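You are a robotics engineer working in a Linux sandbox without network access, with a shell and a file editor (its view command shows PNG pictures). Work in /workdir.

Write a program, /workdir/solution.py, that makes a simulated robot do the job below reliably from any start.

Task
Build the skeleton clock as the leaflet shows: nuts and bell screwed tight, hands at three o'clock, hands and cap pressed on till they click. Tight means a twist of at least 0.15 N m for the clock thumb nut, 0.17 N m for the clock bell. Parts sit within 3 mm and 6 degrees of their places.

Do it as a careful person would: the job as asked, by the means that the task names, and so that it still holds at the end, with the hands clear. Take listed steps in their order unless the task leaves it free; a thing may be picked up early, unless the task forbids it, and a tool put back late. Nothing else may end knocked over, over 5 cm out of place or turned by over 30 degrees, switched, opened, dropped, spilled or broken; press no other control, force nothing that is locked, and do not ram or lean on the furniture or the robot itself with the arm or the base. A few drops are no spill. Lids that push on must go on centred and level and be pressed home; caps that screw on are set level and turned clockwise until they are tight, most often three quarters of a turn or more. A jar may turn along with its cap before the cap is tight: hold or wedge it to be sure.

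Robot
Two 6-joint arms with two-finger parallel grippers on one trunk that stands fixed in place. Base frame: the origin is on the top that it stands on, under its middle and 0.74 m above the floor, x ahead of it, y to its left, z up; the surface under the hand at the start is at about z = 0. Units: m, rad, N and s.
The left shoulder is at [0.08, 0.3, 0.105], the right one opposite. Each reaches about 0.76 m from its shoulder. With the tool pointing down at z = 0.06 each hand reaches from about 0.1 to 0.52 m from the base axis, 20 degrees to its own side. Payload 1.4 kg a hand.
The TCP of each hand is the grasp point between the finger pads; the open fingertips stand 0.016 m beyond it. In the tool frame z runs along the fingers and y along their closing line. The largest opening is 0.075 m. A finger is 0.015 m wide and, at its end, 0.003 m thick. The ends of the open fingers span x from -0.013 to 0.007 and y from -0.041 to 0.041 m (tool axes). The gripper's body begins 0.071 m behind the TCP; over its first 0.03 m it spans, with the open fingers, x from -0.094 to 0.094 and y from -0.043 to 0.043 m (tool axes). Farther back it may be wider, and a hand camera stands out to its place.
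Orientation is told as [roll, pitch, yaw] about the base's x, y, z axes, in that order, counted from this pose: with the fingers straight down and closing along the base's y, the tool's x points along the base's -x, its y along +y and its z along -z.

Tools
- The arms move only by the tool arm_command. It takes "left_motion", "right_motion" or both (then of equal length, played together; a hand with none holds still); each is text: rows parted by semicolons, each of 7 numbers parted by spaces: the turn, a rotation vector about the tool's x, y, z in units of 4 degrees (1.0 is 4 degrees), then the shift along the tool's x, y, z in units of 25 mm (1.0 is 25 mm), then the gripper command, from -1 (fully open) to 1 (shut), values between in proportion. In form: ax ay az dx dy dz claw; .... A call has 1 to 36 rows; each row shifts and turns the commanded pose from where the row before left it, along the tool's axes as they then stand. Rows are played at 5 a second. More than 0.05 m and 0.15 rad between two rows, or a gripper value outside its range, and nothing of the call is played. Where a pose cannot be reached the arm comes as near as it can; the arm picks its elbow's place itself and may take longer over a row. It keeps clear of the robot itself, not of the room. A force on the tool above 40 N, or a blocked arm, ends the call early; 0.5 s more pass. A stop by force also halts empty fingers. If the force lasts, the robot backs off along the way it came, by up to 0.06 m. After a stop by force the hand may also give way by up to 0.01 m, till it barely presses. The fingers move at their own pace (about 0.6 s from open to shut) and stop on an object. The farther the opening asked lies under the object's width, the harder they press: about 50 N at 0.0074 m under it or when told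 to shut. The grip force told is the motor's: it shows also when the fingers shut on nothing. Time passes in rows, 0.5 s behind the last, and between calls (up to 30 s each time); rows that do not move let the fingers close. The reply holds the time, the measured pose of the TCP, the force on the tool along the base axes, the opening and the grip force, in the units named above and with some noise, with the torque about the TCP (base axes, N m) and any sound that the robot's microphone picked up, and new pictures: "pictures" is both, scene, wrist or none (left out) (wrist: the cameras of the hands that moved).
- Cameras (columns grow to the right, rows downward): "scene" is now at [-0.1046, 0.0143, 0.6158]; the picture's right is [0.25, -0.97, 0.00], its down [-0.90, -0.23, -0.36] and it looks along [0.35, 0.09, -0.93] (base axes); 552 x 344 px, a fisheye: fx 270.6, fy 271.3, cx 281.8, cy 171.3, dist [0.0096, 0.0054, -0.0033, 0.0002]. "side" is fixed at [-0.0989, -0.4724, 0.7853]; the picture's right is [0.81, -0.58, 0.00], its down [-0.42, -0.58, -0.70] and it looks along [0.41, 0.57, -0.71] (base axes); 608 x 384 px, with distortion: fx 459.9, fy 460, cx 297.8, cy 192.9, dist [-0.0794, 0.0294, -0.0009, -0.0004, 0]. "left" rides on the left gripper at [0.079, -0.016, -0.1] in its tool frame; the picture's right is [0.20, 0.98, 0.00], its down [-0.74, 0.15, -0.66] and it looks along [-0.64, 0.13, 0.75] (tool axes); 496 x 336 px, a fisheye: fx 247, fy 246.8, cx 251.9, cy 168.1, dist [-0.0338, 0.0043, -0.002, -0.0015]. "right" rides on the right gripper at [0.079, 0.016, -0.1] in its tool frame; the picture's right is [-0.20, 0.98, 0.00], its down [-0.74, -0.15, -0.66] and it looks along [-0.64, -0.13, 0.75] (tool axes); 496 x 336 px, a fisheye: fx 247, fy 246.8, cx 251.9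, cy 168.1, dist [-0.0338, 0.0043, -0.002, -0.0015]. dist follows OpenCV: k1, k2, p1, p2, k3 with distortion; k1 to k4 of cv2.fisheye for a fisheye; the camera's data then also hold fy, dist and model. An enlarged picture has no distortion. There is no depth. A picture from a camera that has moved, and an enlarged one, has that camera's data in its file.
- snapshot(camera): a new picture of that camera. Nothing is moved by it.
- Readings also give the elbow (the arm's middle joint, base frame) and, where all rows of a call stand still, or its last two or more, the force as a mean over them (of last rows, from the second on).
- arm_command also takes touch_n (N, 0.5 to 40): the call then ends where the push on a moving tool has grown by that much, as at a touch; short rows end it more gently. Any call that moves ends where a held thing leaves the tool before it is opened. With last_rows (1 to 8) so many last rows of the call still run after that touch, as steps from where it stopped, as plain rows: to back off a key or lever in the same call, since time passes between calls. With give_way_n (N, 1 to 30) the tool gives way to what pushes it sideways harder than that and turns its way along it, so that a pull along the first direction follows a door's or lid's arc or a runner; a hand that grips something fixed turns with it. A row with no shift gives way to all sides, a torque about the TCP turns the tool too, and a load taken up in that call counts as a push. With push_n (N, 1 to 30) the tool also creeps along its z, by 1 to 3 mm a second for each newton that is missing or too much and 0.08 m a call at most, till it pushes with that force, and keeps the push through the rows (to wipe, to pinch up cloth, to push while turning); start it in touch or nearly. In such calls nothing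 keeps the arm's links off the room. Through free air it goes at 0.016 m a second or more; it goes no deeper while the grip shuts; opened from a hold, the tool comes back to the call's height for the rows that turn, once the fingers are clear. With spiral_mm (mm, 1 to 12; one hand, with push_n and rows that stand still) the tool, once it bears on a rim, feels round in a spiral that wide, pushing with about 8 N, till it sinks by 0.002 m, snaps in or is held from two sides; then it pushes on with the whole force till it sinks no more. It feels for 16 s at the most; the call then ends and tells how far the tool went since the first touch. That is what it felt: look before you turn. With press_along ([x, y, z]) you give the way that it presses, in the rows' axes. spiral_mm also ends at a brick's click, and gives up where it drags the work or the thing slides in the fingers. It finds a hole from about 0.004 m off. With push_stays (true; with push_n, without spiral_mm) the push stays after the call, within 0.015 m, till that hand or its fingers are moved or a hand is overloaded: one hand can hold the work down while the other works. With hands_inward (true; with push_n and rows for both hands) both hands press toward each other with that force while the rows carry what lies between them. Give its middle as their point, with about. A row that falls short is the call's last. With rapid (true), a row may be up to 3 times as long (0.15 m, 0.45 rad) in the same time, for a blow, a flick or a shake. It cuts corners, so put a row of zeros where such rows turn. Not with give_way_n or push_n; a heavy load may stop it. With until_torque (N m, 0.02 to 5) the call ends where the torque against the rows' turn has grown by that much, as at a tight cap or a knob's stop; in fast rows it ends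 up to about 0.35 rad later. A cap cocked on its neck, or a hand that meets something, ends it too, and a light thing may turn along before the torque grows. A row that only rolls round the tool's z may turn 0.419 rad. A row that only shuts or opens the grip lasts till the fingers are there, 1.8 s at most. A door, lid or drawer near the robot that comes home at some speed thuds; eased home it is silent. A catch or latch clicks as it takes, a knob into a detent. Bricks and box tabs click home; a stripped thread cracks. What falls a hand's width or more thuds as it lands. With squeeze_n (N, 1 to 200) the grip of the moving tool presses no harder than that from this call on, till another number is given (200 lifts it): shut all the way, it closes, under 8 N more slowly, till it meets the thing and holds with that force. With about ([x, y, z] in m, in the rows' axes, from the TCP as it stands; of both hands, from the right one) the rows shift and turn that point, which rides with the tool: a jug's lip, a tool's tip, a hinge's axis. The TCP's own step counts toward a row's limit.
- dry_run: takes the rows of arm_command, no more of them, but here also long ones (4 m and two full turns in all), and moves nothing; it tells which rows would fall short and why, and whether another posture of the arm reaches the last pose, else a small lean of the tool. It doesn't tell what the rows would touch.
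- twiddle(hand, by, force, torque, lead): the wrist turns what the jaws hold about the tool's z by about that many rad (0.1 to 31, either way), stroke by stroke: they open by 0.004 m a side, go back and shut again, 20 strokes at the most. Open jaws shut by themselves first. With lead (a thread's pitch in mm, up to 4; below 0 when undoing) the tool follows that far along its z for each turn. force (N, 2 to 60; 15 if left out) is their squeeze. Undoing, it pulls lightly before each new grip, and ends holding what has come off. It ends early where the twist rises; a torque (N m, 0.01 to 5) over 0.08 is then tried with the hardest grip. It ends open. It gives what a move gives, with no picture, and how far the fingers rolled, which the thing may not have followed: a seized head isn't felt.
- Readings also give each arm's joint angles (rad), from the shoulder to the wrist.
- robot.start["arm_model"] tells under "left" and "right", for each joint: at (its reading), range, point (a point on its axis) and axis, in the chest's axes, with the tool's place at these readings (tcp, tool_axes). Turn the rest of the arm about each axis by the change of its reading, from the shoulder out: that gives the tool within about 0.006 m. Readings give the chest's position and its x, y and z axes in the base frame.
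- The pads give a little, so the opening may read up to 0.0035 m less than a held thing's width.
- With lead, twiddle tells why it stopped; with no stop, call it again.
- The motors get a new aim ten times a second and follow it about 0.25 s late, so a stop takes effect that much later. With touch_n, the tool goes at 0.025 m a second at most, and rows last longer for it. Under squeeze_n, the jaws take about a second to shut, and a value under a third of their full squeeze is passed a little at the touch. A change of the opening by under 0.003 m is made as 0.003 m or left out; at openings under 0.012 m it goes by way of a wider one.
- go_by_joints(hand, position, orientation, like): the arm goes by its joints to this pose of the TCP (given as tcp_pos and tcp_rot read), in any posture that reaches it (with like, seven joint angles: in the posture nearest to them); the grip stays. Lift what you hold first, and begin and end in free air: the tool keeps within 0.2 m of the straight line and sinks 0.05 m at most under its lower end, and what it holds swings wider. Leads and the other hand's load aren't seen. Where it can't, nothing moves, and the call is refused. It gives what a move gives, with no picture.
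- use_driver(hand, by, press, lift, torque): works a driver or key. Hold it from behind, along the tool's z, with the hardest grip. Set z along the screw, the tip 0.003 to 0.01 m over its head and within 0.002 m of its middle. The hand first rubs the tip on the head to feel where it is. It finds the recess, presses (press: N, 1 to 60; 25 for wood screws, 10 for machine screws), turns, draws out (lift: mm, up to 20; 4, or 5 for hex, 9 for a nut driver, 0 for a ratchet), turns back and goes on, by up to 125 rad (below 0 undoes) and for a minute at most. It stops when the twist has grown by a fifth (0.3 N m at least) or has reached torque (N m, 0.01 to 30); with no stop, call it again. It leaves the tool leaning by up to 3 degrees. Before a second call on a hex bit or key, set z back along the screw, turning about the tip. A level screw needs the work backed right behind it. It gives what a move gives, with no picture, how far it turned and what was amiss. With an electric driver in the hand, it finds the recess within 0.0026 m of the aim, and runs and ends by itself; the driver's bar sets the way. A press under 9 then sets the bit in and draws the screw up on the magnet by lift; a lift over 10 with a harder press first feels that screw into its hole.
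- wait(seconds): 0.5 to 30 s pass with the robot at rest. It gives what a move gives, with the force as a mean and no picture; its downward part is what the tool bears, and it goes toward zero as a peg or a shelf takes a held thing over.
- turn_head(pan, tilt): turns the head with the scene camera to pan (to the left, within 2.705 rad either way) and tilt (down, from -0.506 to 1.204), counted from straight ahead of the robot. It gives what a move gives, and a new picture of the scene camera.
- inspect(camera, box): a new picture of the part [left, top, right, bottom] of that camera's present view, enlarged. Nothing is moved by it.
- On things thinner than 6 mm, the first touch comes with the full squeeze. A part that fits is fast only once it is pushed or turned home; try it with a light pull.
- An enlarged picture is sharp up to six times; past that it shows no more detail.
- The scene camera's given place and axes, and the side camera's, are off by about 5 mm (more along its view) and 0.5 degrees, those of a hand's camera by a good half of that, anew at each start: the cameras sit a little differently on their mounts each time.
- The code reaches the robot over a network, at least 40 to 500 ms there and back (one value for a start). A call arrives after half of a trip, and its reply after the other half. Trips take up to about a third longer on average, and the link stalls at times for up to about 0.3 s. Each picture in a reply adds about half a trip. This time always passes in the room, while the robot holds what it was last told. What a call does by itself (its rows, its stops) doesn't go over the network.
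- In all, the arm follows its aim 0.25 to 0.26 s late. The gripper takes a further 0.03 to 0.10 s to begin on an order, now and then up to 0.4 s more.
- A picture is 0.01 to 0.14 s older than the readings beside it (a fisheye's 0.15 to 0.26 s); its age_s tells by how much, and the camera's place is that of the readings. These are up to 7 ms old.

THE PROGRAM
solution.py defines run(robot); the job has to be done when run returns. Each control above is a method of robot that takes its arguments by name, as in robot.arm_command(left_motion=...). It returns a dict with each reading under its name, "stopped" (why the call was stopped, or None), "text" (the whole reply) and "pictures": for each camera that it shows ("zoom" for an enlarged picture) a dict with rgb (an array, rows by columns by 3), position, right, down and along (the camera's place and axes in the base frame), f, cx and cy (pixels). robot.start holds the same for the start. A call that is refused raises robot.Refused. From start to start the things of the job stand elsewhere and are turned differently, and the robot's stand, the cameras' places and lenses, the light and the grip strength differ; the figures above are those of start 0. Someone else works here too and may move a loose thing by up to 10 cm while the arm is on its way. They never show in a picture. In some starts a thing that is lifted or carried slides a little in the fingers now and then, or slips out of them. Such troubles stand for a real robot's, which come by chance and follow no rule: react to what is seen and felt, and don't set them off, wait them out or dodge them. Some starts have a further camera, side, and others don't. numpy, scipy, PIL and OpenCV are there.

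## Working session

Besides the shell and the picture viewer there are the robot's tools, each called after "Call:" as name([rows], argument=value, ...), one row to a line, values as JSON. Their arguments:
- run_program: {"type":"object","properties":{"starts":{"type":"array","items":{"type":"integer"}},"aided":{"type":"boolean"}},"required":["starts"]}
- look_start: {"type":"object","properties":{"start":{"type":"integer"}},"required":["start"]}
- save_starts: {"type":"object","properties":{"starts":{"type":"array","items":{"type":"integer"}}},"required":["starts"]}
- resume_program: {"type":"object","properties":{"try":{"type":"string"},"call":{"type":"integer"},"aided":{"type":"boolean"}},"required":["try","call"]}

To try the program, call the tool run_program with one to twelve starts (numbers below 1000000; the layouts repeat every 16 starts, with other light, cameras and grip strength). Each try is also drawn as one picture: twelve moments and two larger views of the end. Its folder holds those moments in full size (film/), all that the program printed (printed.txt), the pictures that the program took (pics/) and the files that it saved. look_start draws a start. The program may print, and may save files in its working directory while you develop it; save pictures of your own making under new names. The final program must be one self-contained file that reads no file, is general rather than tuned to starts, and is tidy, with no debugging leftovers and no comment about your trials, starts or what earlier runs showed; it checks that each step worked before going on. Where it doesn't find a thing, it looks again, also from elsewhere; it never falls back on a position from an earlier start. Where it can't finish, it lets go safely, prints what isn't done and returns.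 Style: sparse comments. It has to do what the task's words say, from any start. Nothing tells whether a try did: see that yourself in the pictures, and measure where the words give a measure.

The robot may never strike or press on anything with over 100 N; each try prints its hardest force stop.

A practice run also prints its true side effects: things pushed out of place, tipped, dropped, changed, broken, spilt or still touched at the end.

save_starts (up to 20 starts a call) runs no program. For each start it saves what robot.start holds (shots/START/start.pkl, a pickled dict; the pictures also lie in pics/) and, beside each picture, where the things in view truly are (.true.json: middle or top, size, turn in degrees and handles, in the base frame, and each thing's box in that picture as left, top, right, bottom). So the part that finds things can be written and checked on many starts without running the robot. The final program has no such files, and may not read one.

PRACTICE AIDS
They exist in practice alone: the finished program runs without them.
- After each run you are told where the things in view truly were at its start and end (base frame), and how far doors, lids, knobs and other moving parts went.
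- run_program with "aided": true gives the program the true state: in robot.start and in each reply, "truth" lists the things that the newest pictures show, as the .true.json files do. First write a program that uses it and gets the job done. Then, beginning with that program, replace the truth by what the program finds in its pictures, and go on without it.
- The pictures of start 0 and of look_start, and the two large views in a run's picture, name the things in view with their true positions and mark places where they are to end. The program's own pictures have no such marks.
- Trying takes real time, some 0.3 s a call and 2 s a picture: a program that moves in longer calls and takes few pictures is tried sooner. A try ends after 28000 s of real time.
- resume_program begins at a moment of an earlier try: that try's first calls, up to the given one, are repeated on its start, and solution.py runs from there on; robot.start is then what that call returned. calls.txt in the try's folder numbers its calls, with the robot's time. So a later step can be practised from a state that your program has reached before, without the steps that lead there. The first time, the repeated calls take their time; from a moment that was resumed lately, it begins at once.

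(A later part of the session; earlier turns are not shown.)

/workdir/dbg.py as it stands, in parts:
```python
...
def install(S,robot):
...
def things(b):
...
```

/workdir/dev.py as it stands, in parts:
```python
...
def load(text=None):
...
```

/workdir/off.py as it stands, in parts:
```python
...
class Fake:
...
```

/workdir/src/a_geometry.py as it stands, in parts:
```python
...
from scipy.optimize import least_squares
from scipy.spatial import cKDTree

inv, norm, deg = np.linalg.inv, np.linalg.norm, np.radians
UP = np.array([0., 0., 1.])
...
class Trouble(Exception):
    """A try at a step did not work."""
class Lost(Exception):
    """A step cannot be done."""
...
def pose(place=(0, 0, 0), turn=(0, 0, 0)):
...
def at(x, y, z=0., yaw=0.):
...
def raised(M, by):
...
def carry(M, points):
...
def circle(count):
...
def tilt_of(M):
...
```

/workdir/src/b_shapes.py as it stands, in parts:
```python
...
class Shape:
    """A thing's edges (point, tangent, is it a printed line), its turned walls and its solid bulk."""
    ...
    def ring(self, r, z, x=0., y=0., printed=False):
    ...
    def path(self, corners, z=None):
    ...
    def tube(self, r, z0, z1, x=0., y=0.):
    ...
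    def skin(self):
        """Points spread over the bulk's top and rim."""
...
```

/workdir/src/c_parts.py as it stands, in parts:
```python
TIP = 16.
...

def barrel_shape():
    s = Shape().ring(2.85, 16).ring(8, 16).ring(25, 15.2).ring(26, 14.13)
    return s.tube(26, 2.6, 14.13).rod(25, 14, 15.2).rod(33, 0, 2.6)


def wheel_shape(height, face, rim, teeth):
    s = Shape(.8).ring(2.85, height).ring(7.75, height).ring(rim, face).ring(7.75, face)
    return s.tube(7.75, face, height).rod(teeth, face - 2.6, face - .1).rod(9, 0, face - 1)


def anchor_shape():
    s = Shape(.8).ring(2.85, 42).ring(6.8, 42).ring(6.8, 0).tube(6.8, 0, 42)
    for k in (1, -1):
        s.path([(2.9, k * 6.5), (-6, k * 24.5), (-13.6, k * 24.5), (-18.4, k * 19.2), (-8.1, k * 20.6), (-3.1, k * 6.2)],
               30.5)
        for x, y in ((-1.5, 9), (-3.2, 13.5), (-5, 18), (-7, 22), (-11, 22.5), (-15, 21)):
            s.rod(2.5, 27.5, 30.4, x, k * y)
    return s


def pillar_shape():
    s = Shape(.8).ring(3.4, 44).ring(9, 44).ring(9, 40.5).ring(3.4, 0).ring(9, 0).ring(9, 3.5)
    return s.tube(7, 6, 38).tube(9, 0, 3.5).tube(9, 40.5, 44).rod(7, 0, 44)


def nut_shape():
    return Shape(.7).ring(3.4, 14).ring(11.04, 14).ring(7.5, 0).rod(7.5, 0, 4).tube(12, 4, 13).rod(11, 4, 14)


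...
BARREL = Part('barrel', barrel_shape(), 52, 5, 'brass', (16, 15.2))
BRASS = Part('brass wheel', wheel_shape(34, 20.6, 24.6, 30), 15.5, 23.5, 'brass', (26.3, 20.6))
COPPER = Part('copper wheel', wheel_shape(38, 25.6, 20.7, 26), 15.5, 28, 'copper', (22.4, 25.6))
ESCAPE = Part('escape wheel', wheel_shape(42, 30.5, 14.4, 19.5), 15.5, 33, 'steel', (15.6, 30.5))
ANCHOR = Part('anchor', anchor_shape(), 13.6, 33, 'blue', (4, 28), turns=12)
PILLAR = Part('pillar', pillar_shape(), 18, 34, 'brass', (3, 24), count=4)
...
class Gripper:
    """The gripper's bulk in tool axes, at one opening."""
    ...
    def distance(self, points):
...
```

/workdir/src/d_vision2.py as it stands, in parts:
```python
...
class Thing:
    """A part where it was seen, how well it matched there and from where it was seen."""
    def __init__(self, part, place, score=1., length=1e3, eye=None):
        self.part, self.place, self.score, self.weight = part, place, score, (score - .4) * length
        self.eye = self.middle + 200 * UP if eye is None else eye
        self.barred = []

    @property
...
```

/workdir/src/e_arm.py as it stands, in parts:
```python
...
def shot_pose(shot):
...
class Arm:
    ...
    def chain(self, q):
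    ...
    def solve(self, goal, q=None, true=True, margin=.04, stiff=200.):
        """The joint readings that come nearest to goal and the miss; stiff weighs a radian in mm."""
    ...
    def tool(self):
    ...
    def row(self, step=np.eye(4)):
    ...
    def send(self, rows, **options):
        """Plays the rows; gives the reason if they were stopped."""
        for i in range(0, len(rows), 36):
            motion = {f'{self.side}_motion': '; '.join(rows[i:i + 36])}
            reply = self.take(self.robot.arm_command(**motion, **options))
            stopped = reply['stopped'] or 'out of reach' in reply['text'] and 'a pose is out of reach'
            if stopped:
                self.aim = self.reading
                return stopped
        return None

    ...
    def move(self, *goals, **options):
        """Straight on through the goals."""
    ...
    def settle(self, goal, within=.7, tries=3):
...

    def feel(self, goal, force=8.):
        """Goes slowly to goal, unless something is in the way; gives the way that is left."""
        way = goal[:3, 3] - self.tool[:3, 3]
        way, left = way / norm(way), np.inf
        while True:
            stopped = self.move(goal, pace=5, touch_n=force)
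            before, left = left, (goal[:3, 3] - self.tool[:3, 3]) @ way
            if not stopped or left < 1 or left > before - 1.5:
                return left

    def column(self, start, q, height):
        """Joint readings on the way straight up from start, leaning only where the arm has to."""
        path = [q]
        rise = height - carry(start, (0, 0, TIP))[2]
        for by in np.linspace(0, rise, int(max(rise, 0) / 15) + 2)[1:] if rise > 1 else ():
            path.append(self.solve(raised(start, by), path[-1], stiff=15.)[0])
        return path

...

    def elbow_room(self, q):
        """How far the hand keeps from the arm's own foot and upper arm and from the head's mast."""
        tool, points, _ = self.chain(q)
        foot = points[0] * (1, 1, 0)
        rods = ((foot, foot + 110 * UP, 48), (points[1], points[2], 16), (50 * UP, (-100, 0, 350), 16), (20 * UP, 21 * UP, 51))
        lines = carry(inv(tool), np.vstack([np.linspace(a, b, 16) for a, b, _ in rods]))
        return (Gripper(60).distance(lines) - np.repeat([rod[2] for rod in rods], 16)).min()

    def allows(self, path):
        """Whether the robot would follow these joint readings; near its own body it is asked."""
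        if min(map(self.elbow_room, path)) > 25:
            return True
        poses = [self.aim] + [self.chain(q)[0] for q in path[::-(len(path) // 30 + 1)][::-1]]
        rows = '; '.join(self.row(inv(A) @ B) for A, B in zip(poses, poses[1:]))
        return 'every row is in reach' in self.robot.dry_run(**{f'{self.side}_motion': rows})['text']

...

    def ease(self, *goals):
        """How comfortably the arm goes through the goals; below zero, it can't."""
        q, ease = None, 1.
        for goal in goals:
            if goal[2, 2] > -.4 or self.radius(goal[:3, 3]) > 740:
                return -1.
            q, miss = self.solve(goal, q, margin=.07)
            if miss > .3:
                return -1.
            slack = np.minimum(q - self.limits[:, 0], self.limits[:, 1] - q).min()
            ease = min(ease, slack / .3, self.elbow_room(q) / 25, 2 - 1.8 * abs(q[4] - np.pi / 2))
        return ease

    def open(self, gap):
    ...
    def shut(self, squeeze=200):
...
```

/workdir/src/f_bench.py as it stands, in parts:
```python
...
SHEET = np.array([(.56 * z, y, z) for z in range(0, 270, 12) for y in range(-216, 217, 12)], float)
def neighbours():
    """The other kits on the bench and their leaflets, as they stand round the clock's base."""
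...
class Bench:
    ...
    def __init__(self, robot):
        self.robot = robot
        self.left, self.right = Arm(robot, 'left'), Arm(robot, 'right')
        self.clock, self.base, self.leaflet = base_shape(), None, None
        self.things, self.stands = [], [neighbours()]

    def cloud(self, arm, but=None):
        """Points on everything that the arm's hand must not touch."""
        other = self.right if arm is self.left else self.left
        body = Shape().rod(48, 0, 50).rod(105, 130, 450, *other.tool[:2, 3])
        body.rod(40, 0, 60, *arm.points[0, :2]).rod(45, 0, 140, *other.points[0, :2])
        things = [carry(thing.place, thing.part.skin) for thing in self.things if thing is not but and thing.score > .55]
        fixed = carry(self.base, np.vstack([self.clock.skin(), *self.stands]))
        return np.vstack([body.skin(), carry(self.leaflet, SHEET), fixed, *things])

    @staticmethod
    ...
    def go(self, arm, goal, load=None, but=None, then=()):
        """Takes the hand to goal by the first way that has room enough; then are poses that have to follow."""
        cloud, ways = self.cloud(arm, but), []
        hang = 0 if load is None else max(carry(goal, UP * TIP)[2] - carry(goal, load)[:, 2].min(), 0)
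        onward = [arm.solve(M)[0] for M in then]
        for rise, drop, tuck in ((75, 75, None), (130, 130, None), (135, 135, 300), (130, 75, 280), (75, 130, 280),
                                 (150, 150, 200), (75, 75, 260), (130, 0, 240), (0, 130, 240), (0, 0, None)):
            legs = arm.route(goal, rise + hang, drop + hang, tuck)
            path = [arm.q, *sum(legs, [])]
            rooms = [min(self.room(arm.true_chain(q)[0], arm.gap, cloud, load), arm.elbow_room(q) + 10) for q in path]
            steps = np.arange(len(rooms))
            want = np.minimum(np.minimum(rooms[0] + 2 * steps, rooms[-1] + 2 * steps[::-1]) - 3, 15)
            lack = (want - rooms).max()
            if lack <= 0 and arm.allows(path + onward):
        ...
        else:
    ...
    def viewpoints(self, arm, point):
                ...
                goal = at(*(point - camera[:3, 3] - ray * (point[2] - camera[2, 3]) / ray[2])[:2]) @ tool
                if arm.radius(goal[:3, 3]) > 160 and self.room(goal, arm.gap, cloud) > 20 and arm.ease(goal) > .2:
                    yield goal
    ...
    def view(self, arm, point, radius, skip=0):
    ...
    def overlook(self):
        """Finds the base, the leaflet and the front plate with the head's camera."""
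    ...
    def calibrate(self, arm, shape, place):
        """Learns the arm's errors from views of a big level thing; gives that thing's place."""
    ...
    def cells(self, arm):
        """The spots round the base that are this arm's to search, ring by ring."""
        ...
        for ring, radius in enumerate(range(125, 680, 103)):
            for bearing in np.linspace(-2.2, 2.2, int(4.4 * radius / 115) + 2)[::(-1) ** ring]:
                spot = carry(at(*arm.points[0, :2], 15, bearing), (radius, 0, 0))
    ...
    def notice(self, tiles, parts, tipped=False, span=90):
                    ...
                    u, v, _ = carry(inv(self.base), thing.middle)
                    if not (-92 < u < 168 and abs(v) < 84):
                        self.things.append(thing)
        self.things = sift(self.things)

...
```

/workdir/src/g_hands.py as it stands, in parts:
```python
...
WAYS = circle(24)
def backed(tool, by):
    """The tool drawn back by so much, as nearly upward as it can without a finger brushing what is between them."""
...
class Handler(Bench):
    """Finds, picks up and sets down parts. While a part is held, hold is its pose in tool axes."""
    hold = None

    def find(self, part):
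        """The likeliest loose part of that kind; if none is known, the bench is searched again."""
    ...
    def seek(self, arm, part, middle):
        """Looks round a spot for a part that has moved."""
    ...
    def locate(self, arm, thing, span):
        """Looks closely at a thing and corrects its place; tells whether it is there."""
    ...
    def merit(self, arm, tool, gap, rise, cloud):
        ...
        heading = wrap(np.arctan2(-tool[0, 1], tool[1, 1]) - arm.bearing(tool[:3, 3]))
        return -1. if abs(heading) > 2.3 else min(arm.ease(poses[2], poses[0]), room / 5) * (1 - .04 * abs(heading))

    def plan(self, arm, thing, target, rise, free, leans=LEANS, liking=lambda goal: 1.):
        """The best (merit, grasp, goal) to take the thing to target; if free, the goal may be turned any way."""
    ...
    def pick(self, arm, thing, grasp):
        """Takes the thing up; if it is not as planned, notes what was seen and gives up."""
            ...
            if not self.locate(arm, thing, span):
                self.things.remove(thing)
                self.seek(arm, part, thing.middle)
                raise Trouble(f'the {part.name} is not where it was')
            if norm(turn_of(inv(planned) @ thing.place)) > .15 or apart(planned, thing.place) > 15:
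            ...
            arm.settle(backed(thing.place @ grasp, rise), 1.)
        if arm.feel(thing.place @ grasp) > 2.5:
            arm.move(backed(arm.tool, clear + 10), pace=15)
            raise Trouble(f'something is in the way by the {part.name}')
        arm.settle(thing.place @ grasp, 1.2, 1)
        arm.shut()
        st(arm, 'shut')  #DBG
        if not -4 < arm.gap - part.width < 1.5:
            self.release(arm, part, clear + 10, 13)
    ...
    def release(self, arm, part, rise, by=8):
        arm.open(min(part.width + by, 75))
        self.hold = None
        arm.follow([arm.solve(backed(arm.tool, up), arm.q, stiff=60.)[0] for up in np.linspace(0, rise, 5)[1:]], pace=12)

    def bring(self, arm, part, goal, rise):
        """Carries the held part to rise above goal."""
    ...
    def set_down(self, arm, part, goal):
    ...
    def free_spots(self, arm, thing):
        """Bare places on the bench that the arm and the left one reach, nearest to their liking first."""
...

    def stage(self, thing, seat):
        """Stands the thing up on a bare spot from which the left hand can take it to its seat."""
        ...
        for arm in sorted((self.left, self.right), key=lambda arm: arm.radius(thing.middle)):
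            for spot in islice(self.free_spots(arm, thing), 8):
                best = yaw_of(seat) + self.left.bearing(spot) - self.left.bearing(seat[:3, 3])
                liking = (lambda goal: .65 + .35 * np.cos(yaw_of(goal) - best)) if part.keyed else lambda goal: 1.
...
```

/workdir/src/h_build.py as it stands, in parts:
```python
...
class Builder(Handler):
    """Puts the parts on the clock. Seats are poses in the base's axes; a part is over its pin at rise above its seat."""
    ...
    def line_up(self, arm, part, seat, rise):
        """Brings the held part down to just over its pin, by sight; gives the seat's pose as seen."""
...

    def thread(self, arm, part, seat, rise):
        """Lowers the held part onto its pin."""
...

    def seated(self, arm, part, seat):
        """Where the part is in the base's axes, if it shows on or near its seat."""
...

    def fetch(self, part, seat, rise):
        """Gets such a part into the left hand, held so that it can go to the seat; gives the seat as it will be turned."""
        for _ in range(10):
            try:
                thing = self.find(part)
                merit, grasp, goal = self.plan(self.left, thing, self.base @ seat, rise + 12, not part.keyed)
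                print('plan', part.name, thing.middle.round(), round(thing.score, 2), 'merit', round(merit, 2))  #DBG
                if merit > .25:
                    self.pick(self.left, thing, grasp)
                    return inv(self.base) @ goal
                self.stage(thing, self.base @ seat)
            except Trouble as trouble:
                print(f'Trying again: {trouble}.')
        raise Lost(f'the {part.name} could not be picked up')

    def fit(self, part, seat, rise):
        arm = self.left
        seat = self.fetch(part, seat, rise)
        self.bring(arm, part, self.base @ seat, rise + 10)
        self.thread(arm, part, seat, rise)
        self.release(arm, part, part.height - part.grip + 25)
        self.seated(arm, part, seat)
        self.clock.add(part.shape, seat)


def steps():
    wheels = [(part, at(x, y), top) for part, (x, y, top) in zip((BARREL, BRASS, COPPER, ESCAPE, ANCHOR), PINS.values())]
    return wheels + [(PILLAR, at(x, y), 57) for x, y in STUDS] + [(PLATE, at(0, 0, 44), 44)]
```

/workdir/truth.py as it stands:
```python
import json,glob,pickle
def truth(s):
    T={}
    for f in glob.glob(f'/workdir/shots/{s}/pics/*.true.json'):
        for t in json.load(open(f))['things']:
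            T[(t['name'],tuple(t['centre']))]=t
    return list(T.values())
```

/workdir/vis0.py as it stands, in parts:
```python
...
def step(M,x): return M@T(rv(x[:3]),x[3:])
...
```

```bash
cd /workdir && python - <<'E'
p='src/c_parts.py';t=open(p).read()
a=t.index('def barrel_shape');b=t.index('def nut_shape')
t=t[:a]+'''def barrel_shape():
    s = Shape().ring(2.9, 16).ring(8, 16).ring(25, 15.35).ring(26, 14.2)
    return s.tube(26, 2.6, 14.2).rod(25, 14, 15.35).rod(33, 0, 2.6)


def wheel_shape(height, face, rim, teeth, bush=0):
    s = Shape(.8).ring(2.95, height).ring(7.82, height).ring(rim, face).ring(7.82, face)
    s.tube(7.82, face, height).rod(teeth, face - 2.6, face - .1).rod(9, 0, face - 1)
    return s.ring(bush, height) if bush else s


def anchor_shape():
    s = Shape(.8).ring(2.95, 42).ring(7, 42).ring(2.95, 0).ring(7, 0).tube(7, 0, 42)
    for k in (1, -1):
        s.path([(x, k * y) for x, y in ((3, 6.6), (-6.1, 25), (-13.9, 25), (-18.8, 19.6), (-8.3, 21), (-3.2, 6.3))], 30.4)
        for x, y in ((-1.5, 9), (-3.2, 13.5), (-5, 18), (-7, 22.5), (-11, 23), (-15, 21.5)):
            s.rod(2.5, 27.5, 30.3, x, k * y)
    return s


def pillar_shape():
    s = Shape(.8).ring(3.45, 44).ring(9, 44).ring(9, 40).ring(3.45, 0).ring(9, 0).ring(9, 4)
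    return s.tube(7, 6, 38).tube(9, 0, 4).tube(9, 40, 44).rod(7, 0, 44)


'''+t[b:]
t=t.replace("wheel_shape(34, 20.6, 24.6, 30), 15.5, 23.5, 'brass', (26.3, 20.6)","wheel_shape(34, 20.5, 25, 30, 6.57), 15.6, 23.5, 'brass', (26.5, 20.5)")
t=t.replace("wheel_shape(38, 25.6, 20.7, 26), 15.5, 28, 'copper', (22.4, 25.6)","wheel_shape(38, 25.5, 21, 26, 6.57), 15.6, 28, 'copper', (22.5, 25.5)")
t=t.replace("wheel_shape(42, 30.5, 14.4, 19.5), 15.5","wheel_shape(42, 30.5, 14.5, 19.5), 15.6").replace("anchor_shape(), 13.6","anchor_shape(), 14")
open(p,'w').write(t)

p='src/e_arm.py';t=open(p).read()
a=t.index('    def feel(');b=t.index('    def column(')
t=t[:a]+'''    def feel(self, goal, force=8., within=1.2):
        """Goes slowly to goal, unless something is in the way; gives the way that is left."""
        way = goal[:3, 3] - self.tool[:3, 3]
        left, stalls = norm(way), 0
        way = way / left
        while left > within and stalls < 2:
            stopped = self.move(goal, pace=5, touch_n=force)
            before, left = left, (goal[:3, 3] - self.tool[:3, 3]) @ way
            stalls += (1 + bool(stopped)) * (left > before - .8)
        return left

    def relax(self):
        """Takes the strain out of the arm."""
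        step, self.aim = inv(self.aim) @ self.reading, self.reading
        if norm(step[:3, 3]) > 1.5:
            self.send([self.row(step)])

'''+t[b:]
open(p,'w').write(t)

p='src/f_bench.py';t=open(p).read()
t=t.replace('''        if stopped:
            raise Trouble(stopped)
''','''        if stopped:
            print('   STOP', (rise, drop, tuck), round(lack, 1), 'q', arm.q.round(2), 'elbow', arm.elbow_room(arm.q).round(), 'tip', carry(arm.tool, TIP * UP).round(), 'goal', arm.solve(goal)[0].round(2), 'least', round(min(map(arm.elbow_room, path))), [arm.reply[arm.side + '_elbow']])  #DBG
            raise Trouble(stopped)
''')
open(p,'w').write(t)
E
cp solution.py sol_main.py; cat > solution.py <<'E'
import sys; sys.path.insert(0,'/workdir')
import dev,dbg,traceback,contextlib
def run(robot):
    S=dev.load();R=dbg.install(S,robot);b=S.Builder(R);b.overlook();B=b.base;b.base=b.calibrate(b.left,b.clock,B);b.leaflet=b.base@S.inv(B)@b.leaflet
    for c in b.cells(b.left)[:9]:
        p=b.view(b.left,c,105);print(c.round(),p is not None,b.left.q.round(2),b.left.elbow_room(b.left.q).round())
E
```

```text
(no output)
```

Call:
run_program(starts=[5])

```text
start 5: the program ran to its end; ended at 65 s after 70 calls; force stops 0; side effects: none; picture: runs/019_start5/film.png
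truly, at the start (base frame, m): spring barrel middle [0.274, 0.519, 0.008], turned 80.0 degrees; large brass wheel middle [0.174, 0.284, 0.017], turned -20.0 degrees; copper wheel middle [0.122, 0.411, 0.019], turned -8.0 degrees; steel escape wheel middle [0.539, 0.474, 0.021], turned 23.0 degrees; blue anchor middle [0.277, 0.368, 0.031], turned -56.0 degrees; clock pillar middle [0.349, 0.59, 0.022], turned -111.0 degrees; clock pillar middle [0.353, 0.409, 0.032], turned -94.0 degrees; clock pillar middle [0.437, 0.302, 0.032], turned -4.0 degrees; clock pillar middle [0.381, 0.541, 0.022], turned -10.0 degrees; front plate middle [0.38, -0.055, 0.014], turned -90.0 degrees; enamel clock face middle [0.424, -0.231, 0.015], turned -102.0 degrees; clock thumb nut middle [0.094, 0.131, 0.007], turned 161.0 degrees; clock thumb nut middle [0.174, -0.079, 0.007], turned 45.0 degrees; clock thumb nut middle [0.204, -0.139, 0.007], turned -9.0 degrees; clock thumb nut middle [0.144, -0.13, 0.007], turned 125.0 degrees; short hour hand middle [0.206, -0.209, 0.005], turned -109.0 degrees
truly, at the end (base frame, m): spring barrel middle [0.274, 0.519, 0.008], turned 80.0 degrees; large brass wheel middle [0.174, 0.284, 0.017], turned -20.0 degrees; copper wheel middle [0.122, 0.411, 0.019], turned -8.0 degrees; steel escape wheel middle [0.539, 0.474, 0.021], turned 23.0 degrees; blue anchor middle [0.277, 0.368, 0.031], turned -56.0 degrees; clock pillar middle [0.349, 0.59, 0.022], turned -111.0 degrees; clock pillar middle [0.353, 0.409, 0.032], turned -94.0 degrees; clock pillar middle [0.437, 0.302, 0.032], turned -4.0 degrees; clock pillar middle [0.381, 0.541, 0.022], turned -10.0 degrees; front plate middle [0.38, -0.055, 0.014], turned -90.0 degrees; enamel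 clock face middle [0.424, -0.231, 0.015], turned -102.0 degrees; clock thumb nut middle [0.094, 0.131, 0.007], turned 161.0 degrees; clock thumb nut middle [0.174, -0.079, 0.007], turned 45.0 degrees; clock thumb nut middle [0.204, -0.139, 0.007], turned -9.0 degrees; clock thumb nut middle [0.144, -0.13, 0.007], turned 125.0 degrees; short hour hand middle [0.206, -0.209, 0.005], turned -109.0 degrees
   STOP (150, 150, 200) -3.8 q [ 1.81 -0.21  1.83  1.51  1.6   0.21] elbow 16.0 tip [  3. 120. 153.] goal [ 2.63 -0.18  2.02  1.42  1.6   0.46] least 9 [[0.0679, 0.3349, 0.3629]]
   no go: stopped in row 15 (left hand): the arm was blocked (forearm on the robot's body); the commanded pose is now the measured one
   no go: there is no clear way
   no go: there is no clear way
   no go: there is no clear way
   STOP (0, 0, None) 3.7 q [ 1.83 -0.22  1.84  1.5   1.6   0.05] elbow 25.0 tip [  9. 120. 153.] goal [ 2.35 -0.18  2.02  1.38  1.67 -1.31] least 1 [[0.0691, 0.3361, 0.363]]
   no go: stopped in row 4 (left hand): the arm was blocked (forearm on the robot's body); the commanded pose is now the measured one
[-14. 199.  15.] False [ 1.83 -0.22  1.84  1.5   1.6   0.05] 25.0
[ 91. 179.  15.] True [ 1.75 -0.19  2.01  1.4   1.6   0.47] 6.0
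[173. 247.  15.] True [ 0.87 -0.2   2.04  1.41  1.6   0.49] 41.0
[173. 353.  15.] True [-0.04 -0.2   2.03  1.41  1.6   0.46] 35.0
[ 91. 421.  15.] True [-0.93 -0.18  2.02  1.42  1.61  0.44] 35.0
[-14. 401.  15.] True [-1.8  -0.17  2.01  1.42  1.61  0.44] 35.0
[ 28. 526.  15.] True [-1.74 -0.18  1.86  1.42  1.62  0.04] 62.0
[138. 514.  15.] True [-1.26 -0.18  1.85  1.42  1.62  0.02] 63.0
[229. 453.  15.] True [-0.76 -0.19  1.86  1.43  1.61  0.01] 61.0
```

```bash
cd /workdir && python - <<'E'
from off import *
import json
st=Fake(0).start;ims=[]
for cam in('side',):
    p=st['pictures'][cam];C=S.shot_pose(p);im=cv2.resize(p['rgb'],None,fx=2,fy=2,interpolation=cv2.INTER_CUBIC)
    for col,pts in(((255,0,0),np.linspace((0,0,0),(0,0,500),11)),((0,255,0),np.linspace((0,0,50),(-100,0,350),7)),((0,255,255),np.linspace((0,0,0),(-105,0,616),13))):
        q=S.carry(S.inv(C),pts);u=cv2.projectPoints(q,np.zeros(3),np.zeros(3),np.array([[p['f'],0,p['cx']],[0,p['f'],p['cy']],[0,0,1]]),np.array(p['dist']))[0][:,0]*2
        for k in u: cv2.circle(im,tuple(int(x) for x in k),4,col,-1)
    cv2.imwrite('v/m.png',im[200:,:800,::-1])
A=S.Arm(Fake(0),'left')
for q in([1.81,-0.21,1.83,1.51,1.6,0.21],[1.75,-0.19,2.01,1.4,1.6,0.47]): print(A.chain(np.array(q))[1].round())
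E
```

```text
[[ 60. 300.  64.]
 [ 55. 281. 105.]
 [ 68. 334. 363.]
 [  9.  94. 411.]
 [ -0.  54. 338.]
 [ 10.  92. 302.]]
[[ 60. 300.  64.]
 [ 56. 280. 105.]
 [ 65. 330. 364.]
 [ 20.  81. 362.]
 [ 14.  48. 285.]
 [ 23.  90. 253.]]
```

View /workdir/v/m.png

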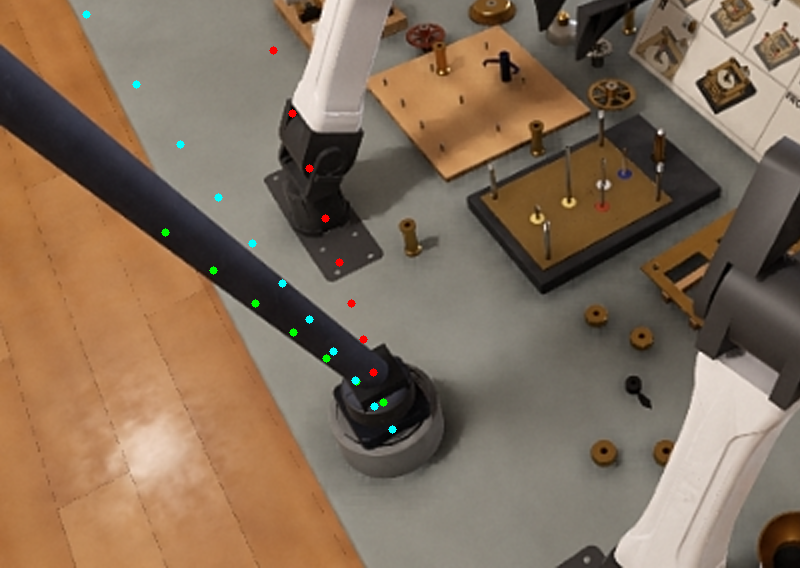

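```bash
cd /workdir && python - <<'E'
import json,glob
for f in ['start0/pics/000_scene.json']+sorted(glob.glob('runs/019_start5/pics/*scene.json'))+sorted(glob.glob('runs/008_start0/pics/*scene.json'))[:4]+sorted(glob.glob('runs/00[1-4]_start0/pics/*scene.json'))[:8]:
    j=json.load(open(f));print(f,j.get('position'),j.get('along'))
E
ls runs/019_start5/film; python mont.py v/m.png 3 500 $(ls runs/019_start5/film/* | sed -n '7,9p')
```

```text
start0/pics/000_scene.json [-0.1046, 0.0143, 0.6158] [0.351, 0.0901, -0.932]
runs/019_start5/pics/000_scene.json [-0.0904, -0.0055, 0.6269] [0.5166, -0.0409, -0.8552]
runs/019_start5/pics/001_scene.json [-0.0811, 0.016, 0.6402] [0.6468, 0.1306, -0.7514]
runs/008_start0/pics/000_scene.json [-0.1046, 0.0143, 0.6158] [0.351, 0.0901, -0.932]
runs/008_start0/pics/004_scene.json [-0.0885, 0.0002, 0.6287] [0.5399, 0.0013, -0.8417]
runs/008_start0/pics/015_scene.json [-0.1156, 0.0562, 0.6287] [0.335, 0.4235, -0.8417]
runs/008_start0/pics/024_scene.json [-0.0884, -0.0, 0.6287] [0.5401, -0.0002, -0.8416]
runs/004_start0/pics/000_scene.json [-0.1046, 0.0143, 0.6158] [0.351, 0.0901, -0.932]
00_0s.png
01_2s.png
02_9s.png
03_18s.png
04_25s.png
05_32s.png
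06_39s.png
07_44s.png
08_50s.png
09_57s.png
10_63s.png
11_65s.png
```

View /workdir/v/m.png

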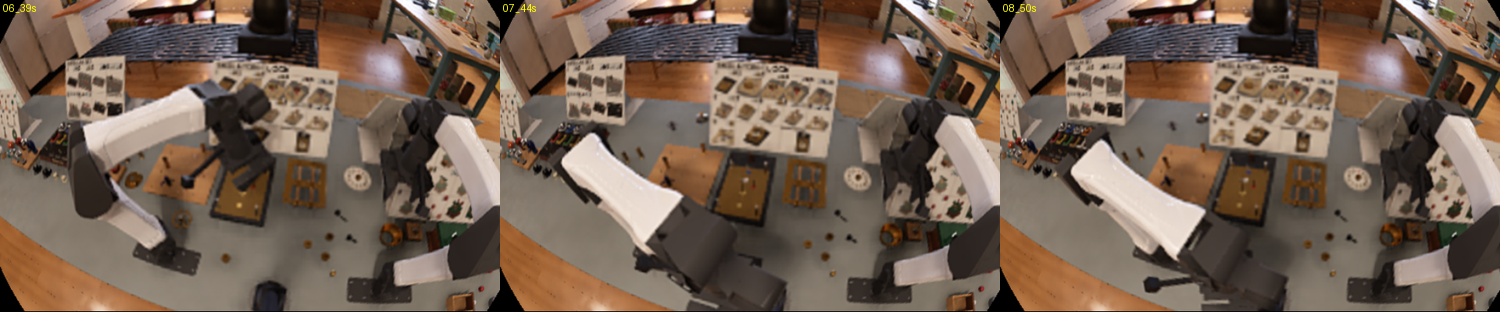

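```bash
cd /workdir && python - <<'E'
p='src/e_arm.py';t=open(p).read()
a=t.index('    def elbow_room(');b=t.index('    def allows(')
t=t[:a]+'''    def elbow_room(self, q, cloud=np.zeros((0, 3))):
        """How far the hand keeps from the robot's body, and the wrist from the head's mast and the cloud."""
        tool, points, axes = self.chain(q)
        foot = points[0] * (1, 1, 0)
        rods = ((foot, foot + 110 * UP, 48), (points[1], points[2], 16), (60 * UP, (-130, 0, 480), 18), (20 * UP, 21 * UP, 51))
        lines = np.vstack([np.linspace(a, b, 20) for a, b, _ in rods])
        hand = Gripper(60).distance(carry(inv(tool), lines)) - np.repeat([rod[2] for rod in rods], 20)
        wrist = np.array([points[3], points[4], points[4] + 60 * axes[4]])
        return min(hand.min(), cdist(wrist, lines[40:60]).min() - 78, cdist(wrist, cloud[cloud[:, 2] > 60]).min(initial=99) - 42)

'''+t[b:]
t=t.replace("    def ease(self, *goals):","    def ease(self, cloud, *goals):").replace("self.elbow_room(q) / 25","self.elbow_room(q, cloud) / 25")
open(p,'w').write(t)
p='src/a_geometry.py';t=open(p).read()
t=t.replace("from scipy.spatial import cKDTree\n","from scipy.spatial import cKDTree\nfrom scipy.spatial.distance import cdist\n")
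open(p,'w').write(t)

p='src/f_bench.py';t=open(p).read()
t=t.replace("arm.ease(goal)","arm.ease(cloud, goal)").replace("arm.elbow_room(q) + 10","arm.elbow_room(q, cloud) + 10")
t=t.replace('''        fixed = carry(self.base, np.vstack([self.clock.skin(), *self.stands]))
        return np.vstack([body.skin(), carry(self.leaflet, SHEET), fixed, *things])
''','''        kits = carry(self.base, self.kits)
        if but is not None and but.cramped:
            kits = kits[norm(kits - but.middle, axis=1) > but.part.radius + 30 * but.cramped]
        return np.vstack([body.skin(), carry(self.leaflet, SHEET), carry(self.base, self.clock.skin()), kits, *things])
''').replace("self.things, self.stands = [], [neighbours()]","self.things, self.kits = [], neighbours()")
t=t.replace('''                    if not (-92 < u < 168 and abs(v) < 84):
                        self.things.append(thing)
''','''                    behind, aside, up = carry(inv(self.leaflet), thing.middle)
                    if not (-92 < u < 168 and abs(v) < 84 or behind > .56 * up - 4 and abs(aside) < 225):
                        self.things.append(thing)
''')
t=t.replace("for bearing in np.linspace(-2.2, 2.2,","for bearing in np.linspace(-2.2, 2.2,")
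open(p,'w').write(t)

p='src/d_vision2.py';t=open(p).read()
t=t.replace("        self.barred = []\n","        self.barred, self.cramped = [], 0\n")
open(p,'w').write(t)

p='src/g_hands.py';t=open(p).read()
t=t.replace("arm.ease(poses[2], poses[0])","arm.ease(cloud, poses[2], poses[0])")
a=t.index("        if arm.feel(thing.place @ grasp) > 2.5:");b=t.index("        arm.shut()\n")
t=t[:a]+'''        if arm.feel(thing.place @ grasp) > 2.5:
            st(arm, 'blocked')  #DBG
            arm.move(backed(arm.tool, clear + 10), pace=15)
            raise Trouble(f'something is in the way by the {part.name}')
        self.locate(arm, thing, 2)
        arm.settle(thing.place @ grasp, 1.5, 1)
'''+t[b:]
t=t.replace('''        self.things.remove(thing)
        self.hold = inv(arm.tool) @ thing.place
''','''        self.things.remove(thing)
        self.holder, self.hold = arm, inv(arm.tool) @ thing.place
''')
t=t.replace("    hold = None\n","    holder = hold = None\n")
t=t.replace('''        arm.open(min(part.width + by, 75))
        self.hold = None
''','''        arm.relax()
        arm.open(min(part.width + by, 75))
        self.holder = self.hold = None
''')
t=t.replace('''    def bring(self''','''    def recover(self, part):
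        """After a failed try: stands a part that is still held on the bench, or looks for one that fell."""
        arm = self.holder
        if arm and arm.gap < part.width - 5:
            middle = carry(arm.tool @ self.hold, UP * part.height / 2)
            arm.open(60)
            self.holder = self.hold = None
            self.seek(arm, part, middle * (1, 1, 0) + 15 * UP)
        elif arm:
            self.park_part(arm, part)

    def park_part(self, arm, part):
        cloud = self.cloud(arm)
        for spot in islice(self.free_spots(arm, Thing(part, arm.tool @ self.hold)), 8):
            goals = [at(*spot, way) for way in WAYS]
            merits = [self.merit(arm, goal @ inv(self.hold), part.width + 7, 15, cloud) for goal in goals]
            if max(merits) > .1:
                return self.set_down(arm, part, goals[np.argmax(merits)])
        raise Lost(f'there is no room to put the {part.name} down')

    def bring(self''')
a=t.index("        self.things.remove(thing)\n        self.seek(self.left if");
t=t[:a]+'''        thing.cramped, thing.barred = thing.cramped + 1, []
        if thing.cramped > 2 or thing.score < .7:
            self.things.remove(thing)
            self.seek(self.left if thing.middle[1] > 0 else self.right, part, thing.middle)
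        raise Trouble(f'there is no way to take the {part.name}')


'''
open(p,'w').write(t)

p='src/h_build.py';t=open(p).read()
a=t.index("    def fetch(");b=t.index("def steps")
t=t[:a]+'''    def fetch(self, part, seat, rise):
        """Gets such a part into the left hand, held so that it can go to the seat; gives the seat as it will be turned."""
        for _ in range(4):
            thing = self.find(part)
            places = [thing.place]
            if part is PILLAR and tilt_of(thing.place) > .7:
                places.append(thing.place @ pose(UP * part.height, (np.pi, 0, 0)))
            for thing.place in places:
                merit, grasp, goal = self.plan(self.left, thing, self.base @ seat, rise + 12, not part.keyed)
                print('plan', part.name, thing.middle.round(), round(thing.score, 2), 'tilt %.0f' % np.degrees(tilt_of(thing.place)), 'merit', round(merit, 2), merit and 'lean %.2f' % -np.arcsin(grasp[2, 0]))  #DBG
                if merit > .2:
                    self.pick(self.left, thing, grasp)
                    return inv(self.base) @ goal
            self.stage(thing, places, self.base @ seat)
        raise Trouble(f'the {part.name} does not come within reach')

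    def fit(self, part, seat, rise):
        arm = self.left
        for _ in range(12):
            try:
                self.recover(part)
                turned = self.fetch(part, seat, rise)
                self.bring(arm, part, self.base @ turned, rise + 10)
                self.thread(arm, part, turned, rise)
                self.release(arm, part, part.height - part.grip + 35)
                self.seated(arm, part, turned)
                self.clock.add(part.shape, turned, edges=True)
                return
            except Trouble as trouble:
                print(f'Trying again: {trouble}.')
        raise Lost(f'the {part.name} is not fitted')


'''+t[b:]
a=t.index("    def thread(");b=t.index("    def seated(")
t=t[:a]+'''    def enter(self, arm, part, seat, rise):
        """Gets the held part over the tip of its pin."""
        for _ in range(4):
            goal = self.line_up(arm, part, seat, rise)
            left = arm.feel(raised(goal, max(rise - 7, -1)) @ inv(self.hold), 6, 2.5)
            st(arm, f'entered {left:.1f}')  #DBG
            if left < 3:
                return goal
            arm.move(raised(goal, rise + 6) @ inv(self.hold), pace=8)
        raise Trouble(f'the {part.name} does not go onto its pin')

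    def thread(self, arm, part, seat, rise):
        """Lowers the held part down its pin."""
        goal = self.enter(arm, part, seat, rise)
        if part is PLATE:
            arm.feel(raised(goal, 20) @ inv(self.hold), 8, 2.5)
            goal = self.enter(arm, part, seat, 13)
        left = arm.feel(raised(goal, -1) @ inv(self.hold), 8, 2)
        st(arm, f'lowered {left:.1f}')  #DBG

'''+t[b:]
open(p,'w').write(t)
p='src/g_hands.py';t=open(p).read()
t=t.replace("def stage(self, thing, seat):","def stage(self, thing, places, seat):").replace("            for spot in islice(self.free_spots(arm, thing), 8):\n                best =","            for spot, thing.place in product(islice(self.free_spots(arm, thing), 8), places):\n                best =")
open(p,'w').write(t)
E
cp sol_main.py solution.py; python -c "import dev;dev.load()"
```

```text
(no output)
```

Call:
run_program(starts=[0,5,3,10])

```text
start 0: the program ran to its end; ended at 985 s after 503 calls; force stops 0; side effects: none; picture: runs/020_start0/film.png
truly, at the start (base frame, m): spring barrel middle [0.433, 0.533, 0.008], turned -98.0 degrees; large brass wheel middle [0.451, 0.261, 0.017], turned -78.0 degrees; copper wheel middle [0.313, 0.51, 0.019], turned 5.0 degrees; steel escape wheel middle [0.487, 0.342, 0.021], turned 39.0 degrees; blue anchor middle [0.357, 0.374, 0.031], turned -57.0 degrees; clock pillar middle [0.568, 0.379, 0.022], turned -91.0 degrees; clock pillar middle [0.123, 0.189, 0.022], turned -168.0 degrees; clock pillar middle [0.301, 0.44, 0.032], turned 16.0 degrees; clock pillar middle [0.325, 0.243, 0.022], turned 53.0 degrees; front plate middle [0.399, -0.049, 0.014], turned -88.0 degrees; enamel clock face middle [0.44, -0.238, 0.015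], turned -83.0 degrees; clock thumb nut middle [0.234, -0.008, 0.007], turned -46.0 degrees; clock thumb nut middle [0.255, -0.058, 0.007], turned -97.0 degrees; clock thumb nut middle [0.149, -0.14, 0.007], turned 91.0 degrees; clock thumb nut middle [0.196, -0.174, 0.007], turned 27.0 degrees; short hour hand middle [0.217, -0.106, 0.005], turned -90.0 degrees
truly, at the end (base frame, m): spring barrel middle [0.252, 0.13, 0.033], turned 96.0 degrees; large brass wheel middle [0.295, 0.13, 0.042], turned -108.0 degrees; copper wheel middle [0.322, 0.102, 0.044], turned -85.0 degrees; steel escape wheel middle [0.344, 0.13, 0.046], turned -37.0 degrees; blue anchor middle [0.311, 0.33, 0.019], turned -55.0 degrees; clock pillar middle [0.568, 0.379, 0.022], turned -91.0 degrees; clock pillar middle [0.123, 0.189, 0.022], turned -168.0 degrees; clock pillar middle [0.301, 0.444, 0.032], turned 16.0 degrees; clock pillar middle [0.325, 0.243, 0.022], turned 53.0 degrees; front plate middle [0.399, -0.049, 0.014], turned -88.0 degrees; enamel clock face middle [0.44, -0.238, 0.015], turned -83.0 degrees; clock thumb nut middle [0.234, -0.008, 0.007], turned -46.0 degrees; clock thumb nut middle [0.255, -0.058, 0.007], turned -97.0 degrees; clock thumb nut middle [0.149, -0.14, 0.007], turned 91.0 degrees; clock thumb nut middle [0.196, -0.174, 0.007], turned 27.0 degrees; short hour hand middle [0.217, -0.106, 0.005], turned -90.0 degrees

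start 5: the program ran to its end; ended at 601 s after 517 calls; force stops 0; side effects: none; picture: runs/020_start5/film.png
truly, at the start (base frame, m): spring barrel middle [0.274, 0.519, 0.008], turned 80.0 degrees; large brass wheel middle [0.174, 0.284, 0.017], turned -20.0 degrees; copper wheel middle [0.122, 0.411, 0.019], turned -8.0 degrees; steel escape wheel middle [0.539, 0.474, 0.021], turned 23.0 degrees; blue anchor middle [0.277, 0.368, 0.031], turned -56.0 degrees; clock pillar middle [0.349, 0.59, 0.022], turned -111.0 degrees; clock pillar middle [0.353, 0.409, 0.032], turned -94.0 degrees; clock pillar middle [0.437, 0.302, 0.032], turned -4.0 degrees; clock pillar middle [0.381, 0.541, 0.022], turned -10.0 degrees; front plate middle [0.38, -0.055, 0.014], turned -90.0 degrees; enamel clock face middle [0.424, -0.231, 0.015], turned -102.0 degrees; clock thumb nut middle [0.094, 0.131, 0.007], turned 161.0 degrees; clock thumb nut middle [0.174, -0.079, 0.007], turned 45.0 degrees; clock thumb nut middle [0.204, -0.139, 0.007], turned -9.0 degrees; clock thumb nut middle [0.144, -0.13, 0.007], turned 125.0 degrees; short hour hand middle [0.206, -0.209, 0.005], turned -109.0 degrees
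truly, at the end (base frame, m): spring barrel middle [0.252, 0.13, 0.033], turned -147.0 degrees; large brass wheel middle [0.295, 0.13, 0.042], turned 38.0 degrees; copper wheel middle [0.323, 0.103, 0.044], turned -145.0 degrees; steel escape wheel middle [0.344, 0.13, 0.046], turned -23.0 degrees; blue anchor middle [0.368, 0.13, 0.046], turned -90.0 degrees; clock pillar middle [0.23, 0.185, 0.047], turned -142.0 degrees; clock pillar middle [0.38, 0.075, 0.047], turned -142.0 degrees; clock pillar middle [0.38, 0.185, 0.047], turned -21.0 degrees; clock pillar middle [0.23, 0.075, 0.047], turned -86.0 degrees; front plate middle [0.305, 0.13, 0.071], turned -90.0 degrees; enamel clock face middle [0.424, -0.231, 0.015], turned -102.0 degrees; clock thumb nut middle [0.094, 0.131, 0.007], turned 161.0 degrees; clock thumb nut middle [0.174, -0.079, 0.007], turned 45.0 degrees; clock thumb nut middle [0.204, -0.139, 0.007], turned -9.0 degrees; clock thumb nut middle [0.144, -0.13, 0.007], turned 125.0 degrees; short hour hand middle [0.206, -0.209, 0.005], turned -109.0 degrees

start 3: the program ran to its end; ended at 805 s after 519 calls; force stops 0; side effects: sk pillar3 is still touched; picture: runs/020_start3/film.png
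truly, at the start (base frame, m): spring barrel middle [0.363, 0.442, 0.018], turned 140.0 degrees; large brass wheel middle [0.446, 0.336, 0.027], turned -58.0 degrees; copper wheel middle [0.158, 0.318, 0.019], turned 79.0 degrees; steel escape wheel middle [0.178, 0.513, 0.021], turned -100.0 degrees; blue anchor middle [0.118, 0.182, 0.021], turned 65.0 degrees; clock pillar middle [0.252, 0.34, 0.032], turned -96.0 degrees; clock pillar middle [0.439, 0.254, 0.022], turned -130.0 degrees; clock pillar middle [0.343, 0.35, 0.032], turned -69.0 degrees; clock pillar middle [0.343, 0.27, 0.008], turned 0.0 degrees; front plate middle [0.356, -0.048, 0.014], turned -94.0 degrees; enamel clock face middle [0.431, -0.261, 0.01], turned -172.0 degrees; clock thumb nut middle [0.22, -0.031, 0.007], turned 130.0 degrees; clock thumb nut middle [0.057, 0.079, 0.007], turned 124.0 degrees; clock thumb nut middle [0.228, -0.196, 0.007], turned -115.0 degrees; clock thumb nut middle [0.116, -0.159, 0.007], turned -32.0 degrees; short hour hand middle [0.212, -0.08, 0.005], turned 12.0 degrees
truly, at the end (base frame, m): spring barrel middle [0.253, 0.13, 0.033], turned -26.0 degrees; large brass wheel middle [0.295, 0.129, 0.042], turned -102.0 degrees; copper wheel middle [0.322, 0.103, 0.044], turned 155.0 degrees; steel escape wheel middle [0.343, 0.13, 0.046], turned 171.0 degrees; blue anchor middle [0.369, 0.13, 0.046], turned -90.0 degrees; clock pillar middle [0.381, 0.075, 0.047], turned -142.0 degrees; clock pillar middle [0.23, 0.075, 0.047], turned -175.0 degrees; clock pillar middle [0.38, 0.185, 0.047], turned -100.0 degrees; clock pillar middle [0.23, 0.197, 0.12], turned -82.0 degrees; front plate middle [0.356, -0.048, 0.014], turned -94.0 degrees; enamel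 clock face middle [0.431, -0.261, 0.01], turned -172.0 degrees; clock thumb nut middle [0.22, -0.031, 0.007], turned 130.0 degrees; clock thumb nut middle [0.057, 0.079, 0.007], turned 124.0 degrees; clock thumb nut middle [0.228, -0.196, 0.007], turned -115.0 degrees; clock thumb nut middle [0.116, -0.159, 0.007], turned -32.0 degrees; short hour hand middle [0.212, -0.08, 0.005], turned 12.0 degrees

start 10: the program ran to its end; ended at 510 s after 342 calls; force stops 0; side effects: none; picture: runs/020_start10/film.png
truly, at the start (base frame, m): spring barrel middle [0.363, 0.451, 0.018], turned -58.0 degrees; large brass wheel middle [0.616, 0.495, 0.017], turned 88.0 degrees; copper wheel middle [0.155, 0.456, 0.019], turned -164.0 degrees; steel escape wheel middle [0.02, 0.557, 0.021], turned -62.0 degrees; blue anchor middle [0.392, 0.049, 0.019], turned 157.0 degrees; clock pillar middle [0.236, 0.483, 0.032], turned 47.0 degrees; clock pillar middle [0.523, 0.556, 0.022], turned -112.0 degrees; clock pillar middle [0.463, 0.342, 0.022], turned -11.0 degrees; clock pillar middle [0.492, 0.137, 0.022], turned 86.0 degrees; front plate middle [0.374, 0.052, 0.014], turned -90.0 degrees; enamel clock face middle [0.438, -0.092, 0.015], turned -86.0 degrees; clock thumb nut middle [0.147, 0.193, 0.007], turned 112.0 degrees; clock thumb nut middle [0.187, 0.092, 0.007], turned -132.0 degrees; clock thumb nut middle [0.12, 0.018, 0.007], turned -13.0 degrees; clock thumb nut middle [0.187, 0.011, 0.007], turned -6.0 degrees; short hour hand middle [0.246, -0.033, 0.005], turned 143.0 degrees
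truly, at the end (base frame, m): spring barrel middle [0.252, 0.23, 0.033], turned -120.0 degrees; large brass wheel middle [0.556, 0.545, 0.018], turned 15.0 degrees; copper wheel middle [0.155, 0.456, 0.019], turned -164.0 degrees; steel escape wheel middle [0.02, 0.557, 0.021], turned -62.0 degrees; blue anchor middle [0.392, 0.049, 0.019], turned 157.0 degrees; clock pillar middle [0.236, 0.483, 0.032], turned 47.0 degrees; clock pillar middle [0.479, 0.567, 0.008], turned -110.0 degrees; clock pillar middle [0.463, 0.342, 0.022], turned -11.0 degrees; clock pillar middle [0.492, 0.137, 0.022], turned 86.0 degrees; front plate middle [0.374, 0.052, 0.014], turned -90.0 degrees; enamel clock face middle [0.438, -0.092, 0.015], turned -86.0 degrees; clock thumb nut middle [0.147, 0.193, 0.007], turned 112.0 degrees; clock thumb nut middle [0.187, 0.092, 0.007], turned -132.0 degrees; clock thumb nut middle [0.12, 0.018, 0.007], turned -13.0 degrees; clock thumb nut middle [0.187, 0.011, 0.007], turned -6.0 degrees; short hour hand middle [0.246, -0.033, 0.005], turned 143.0 degrees
```

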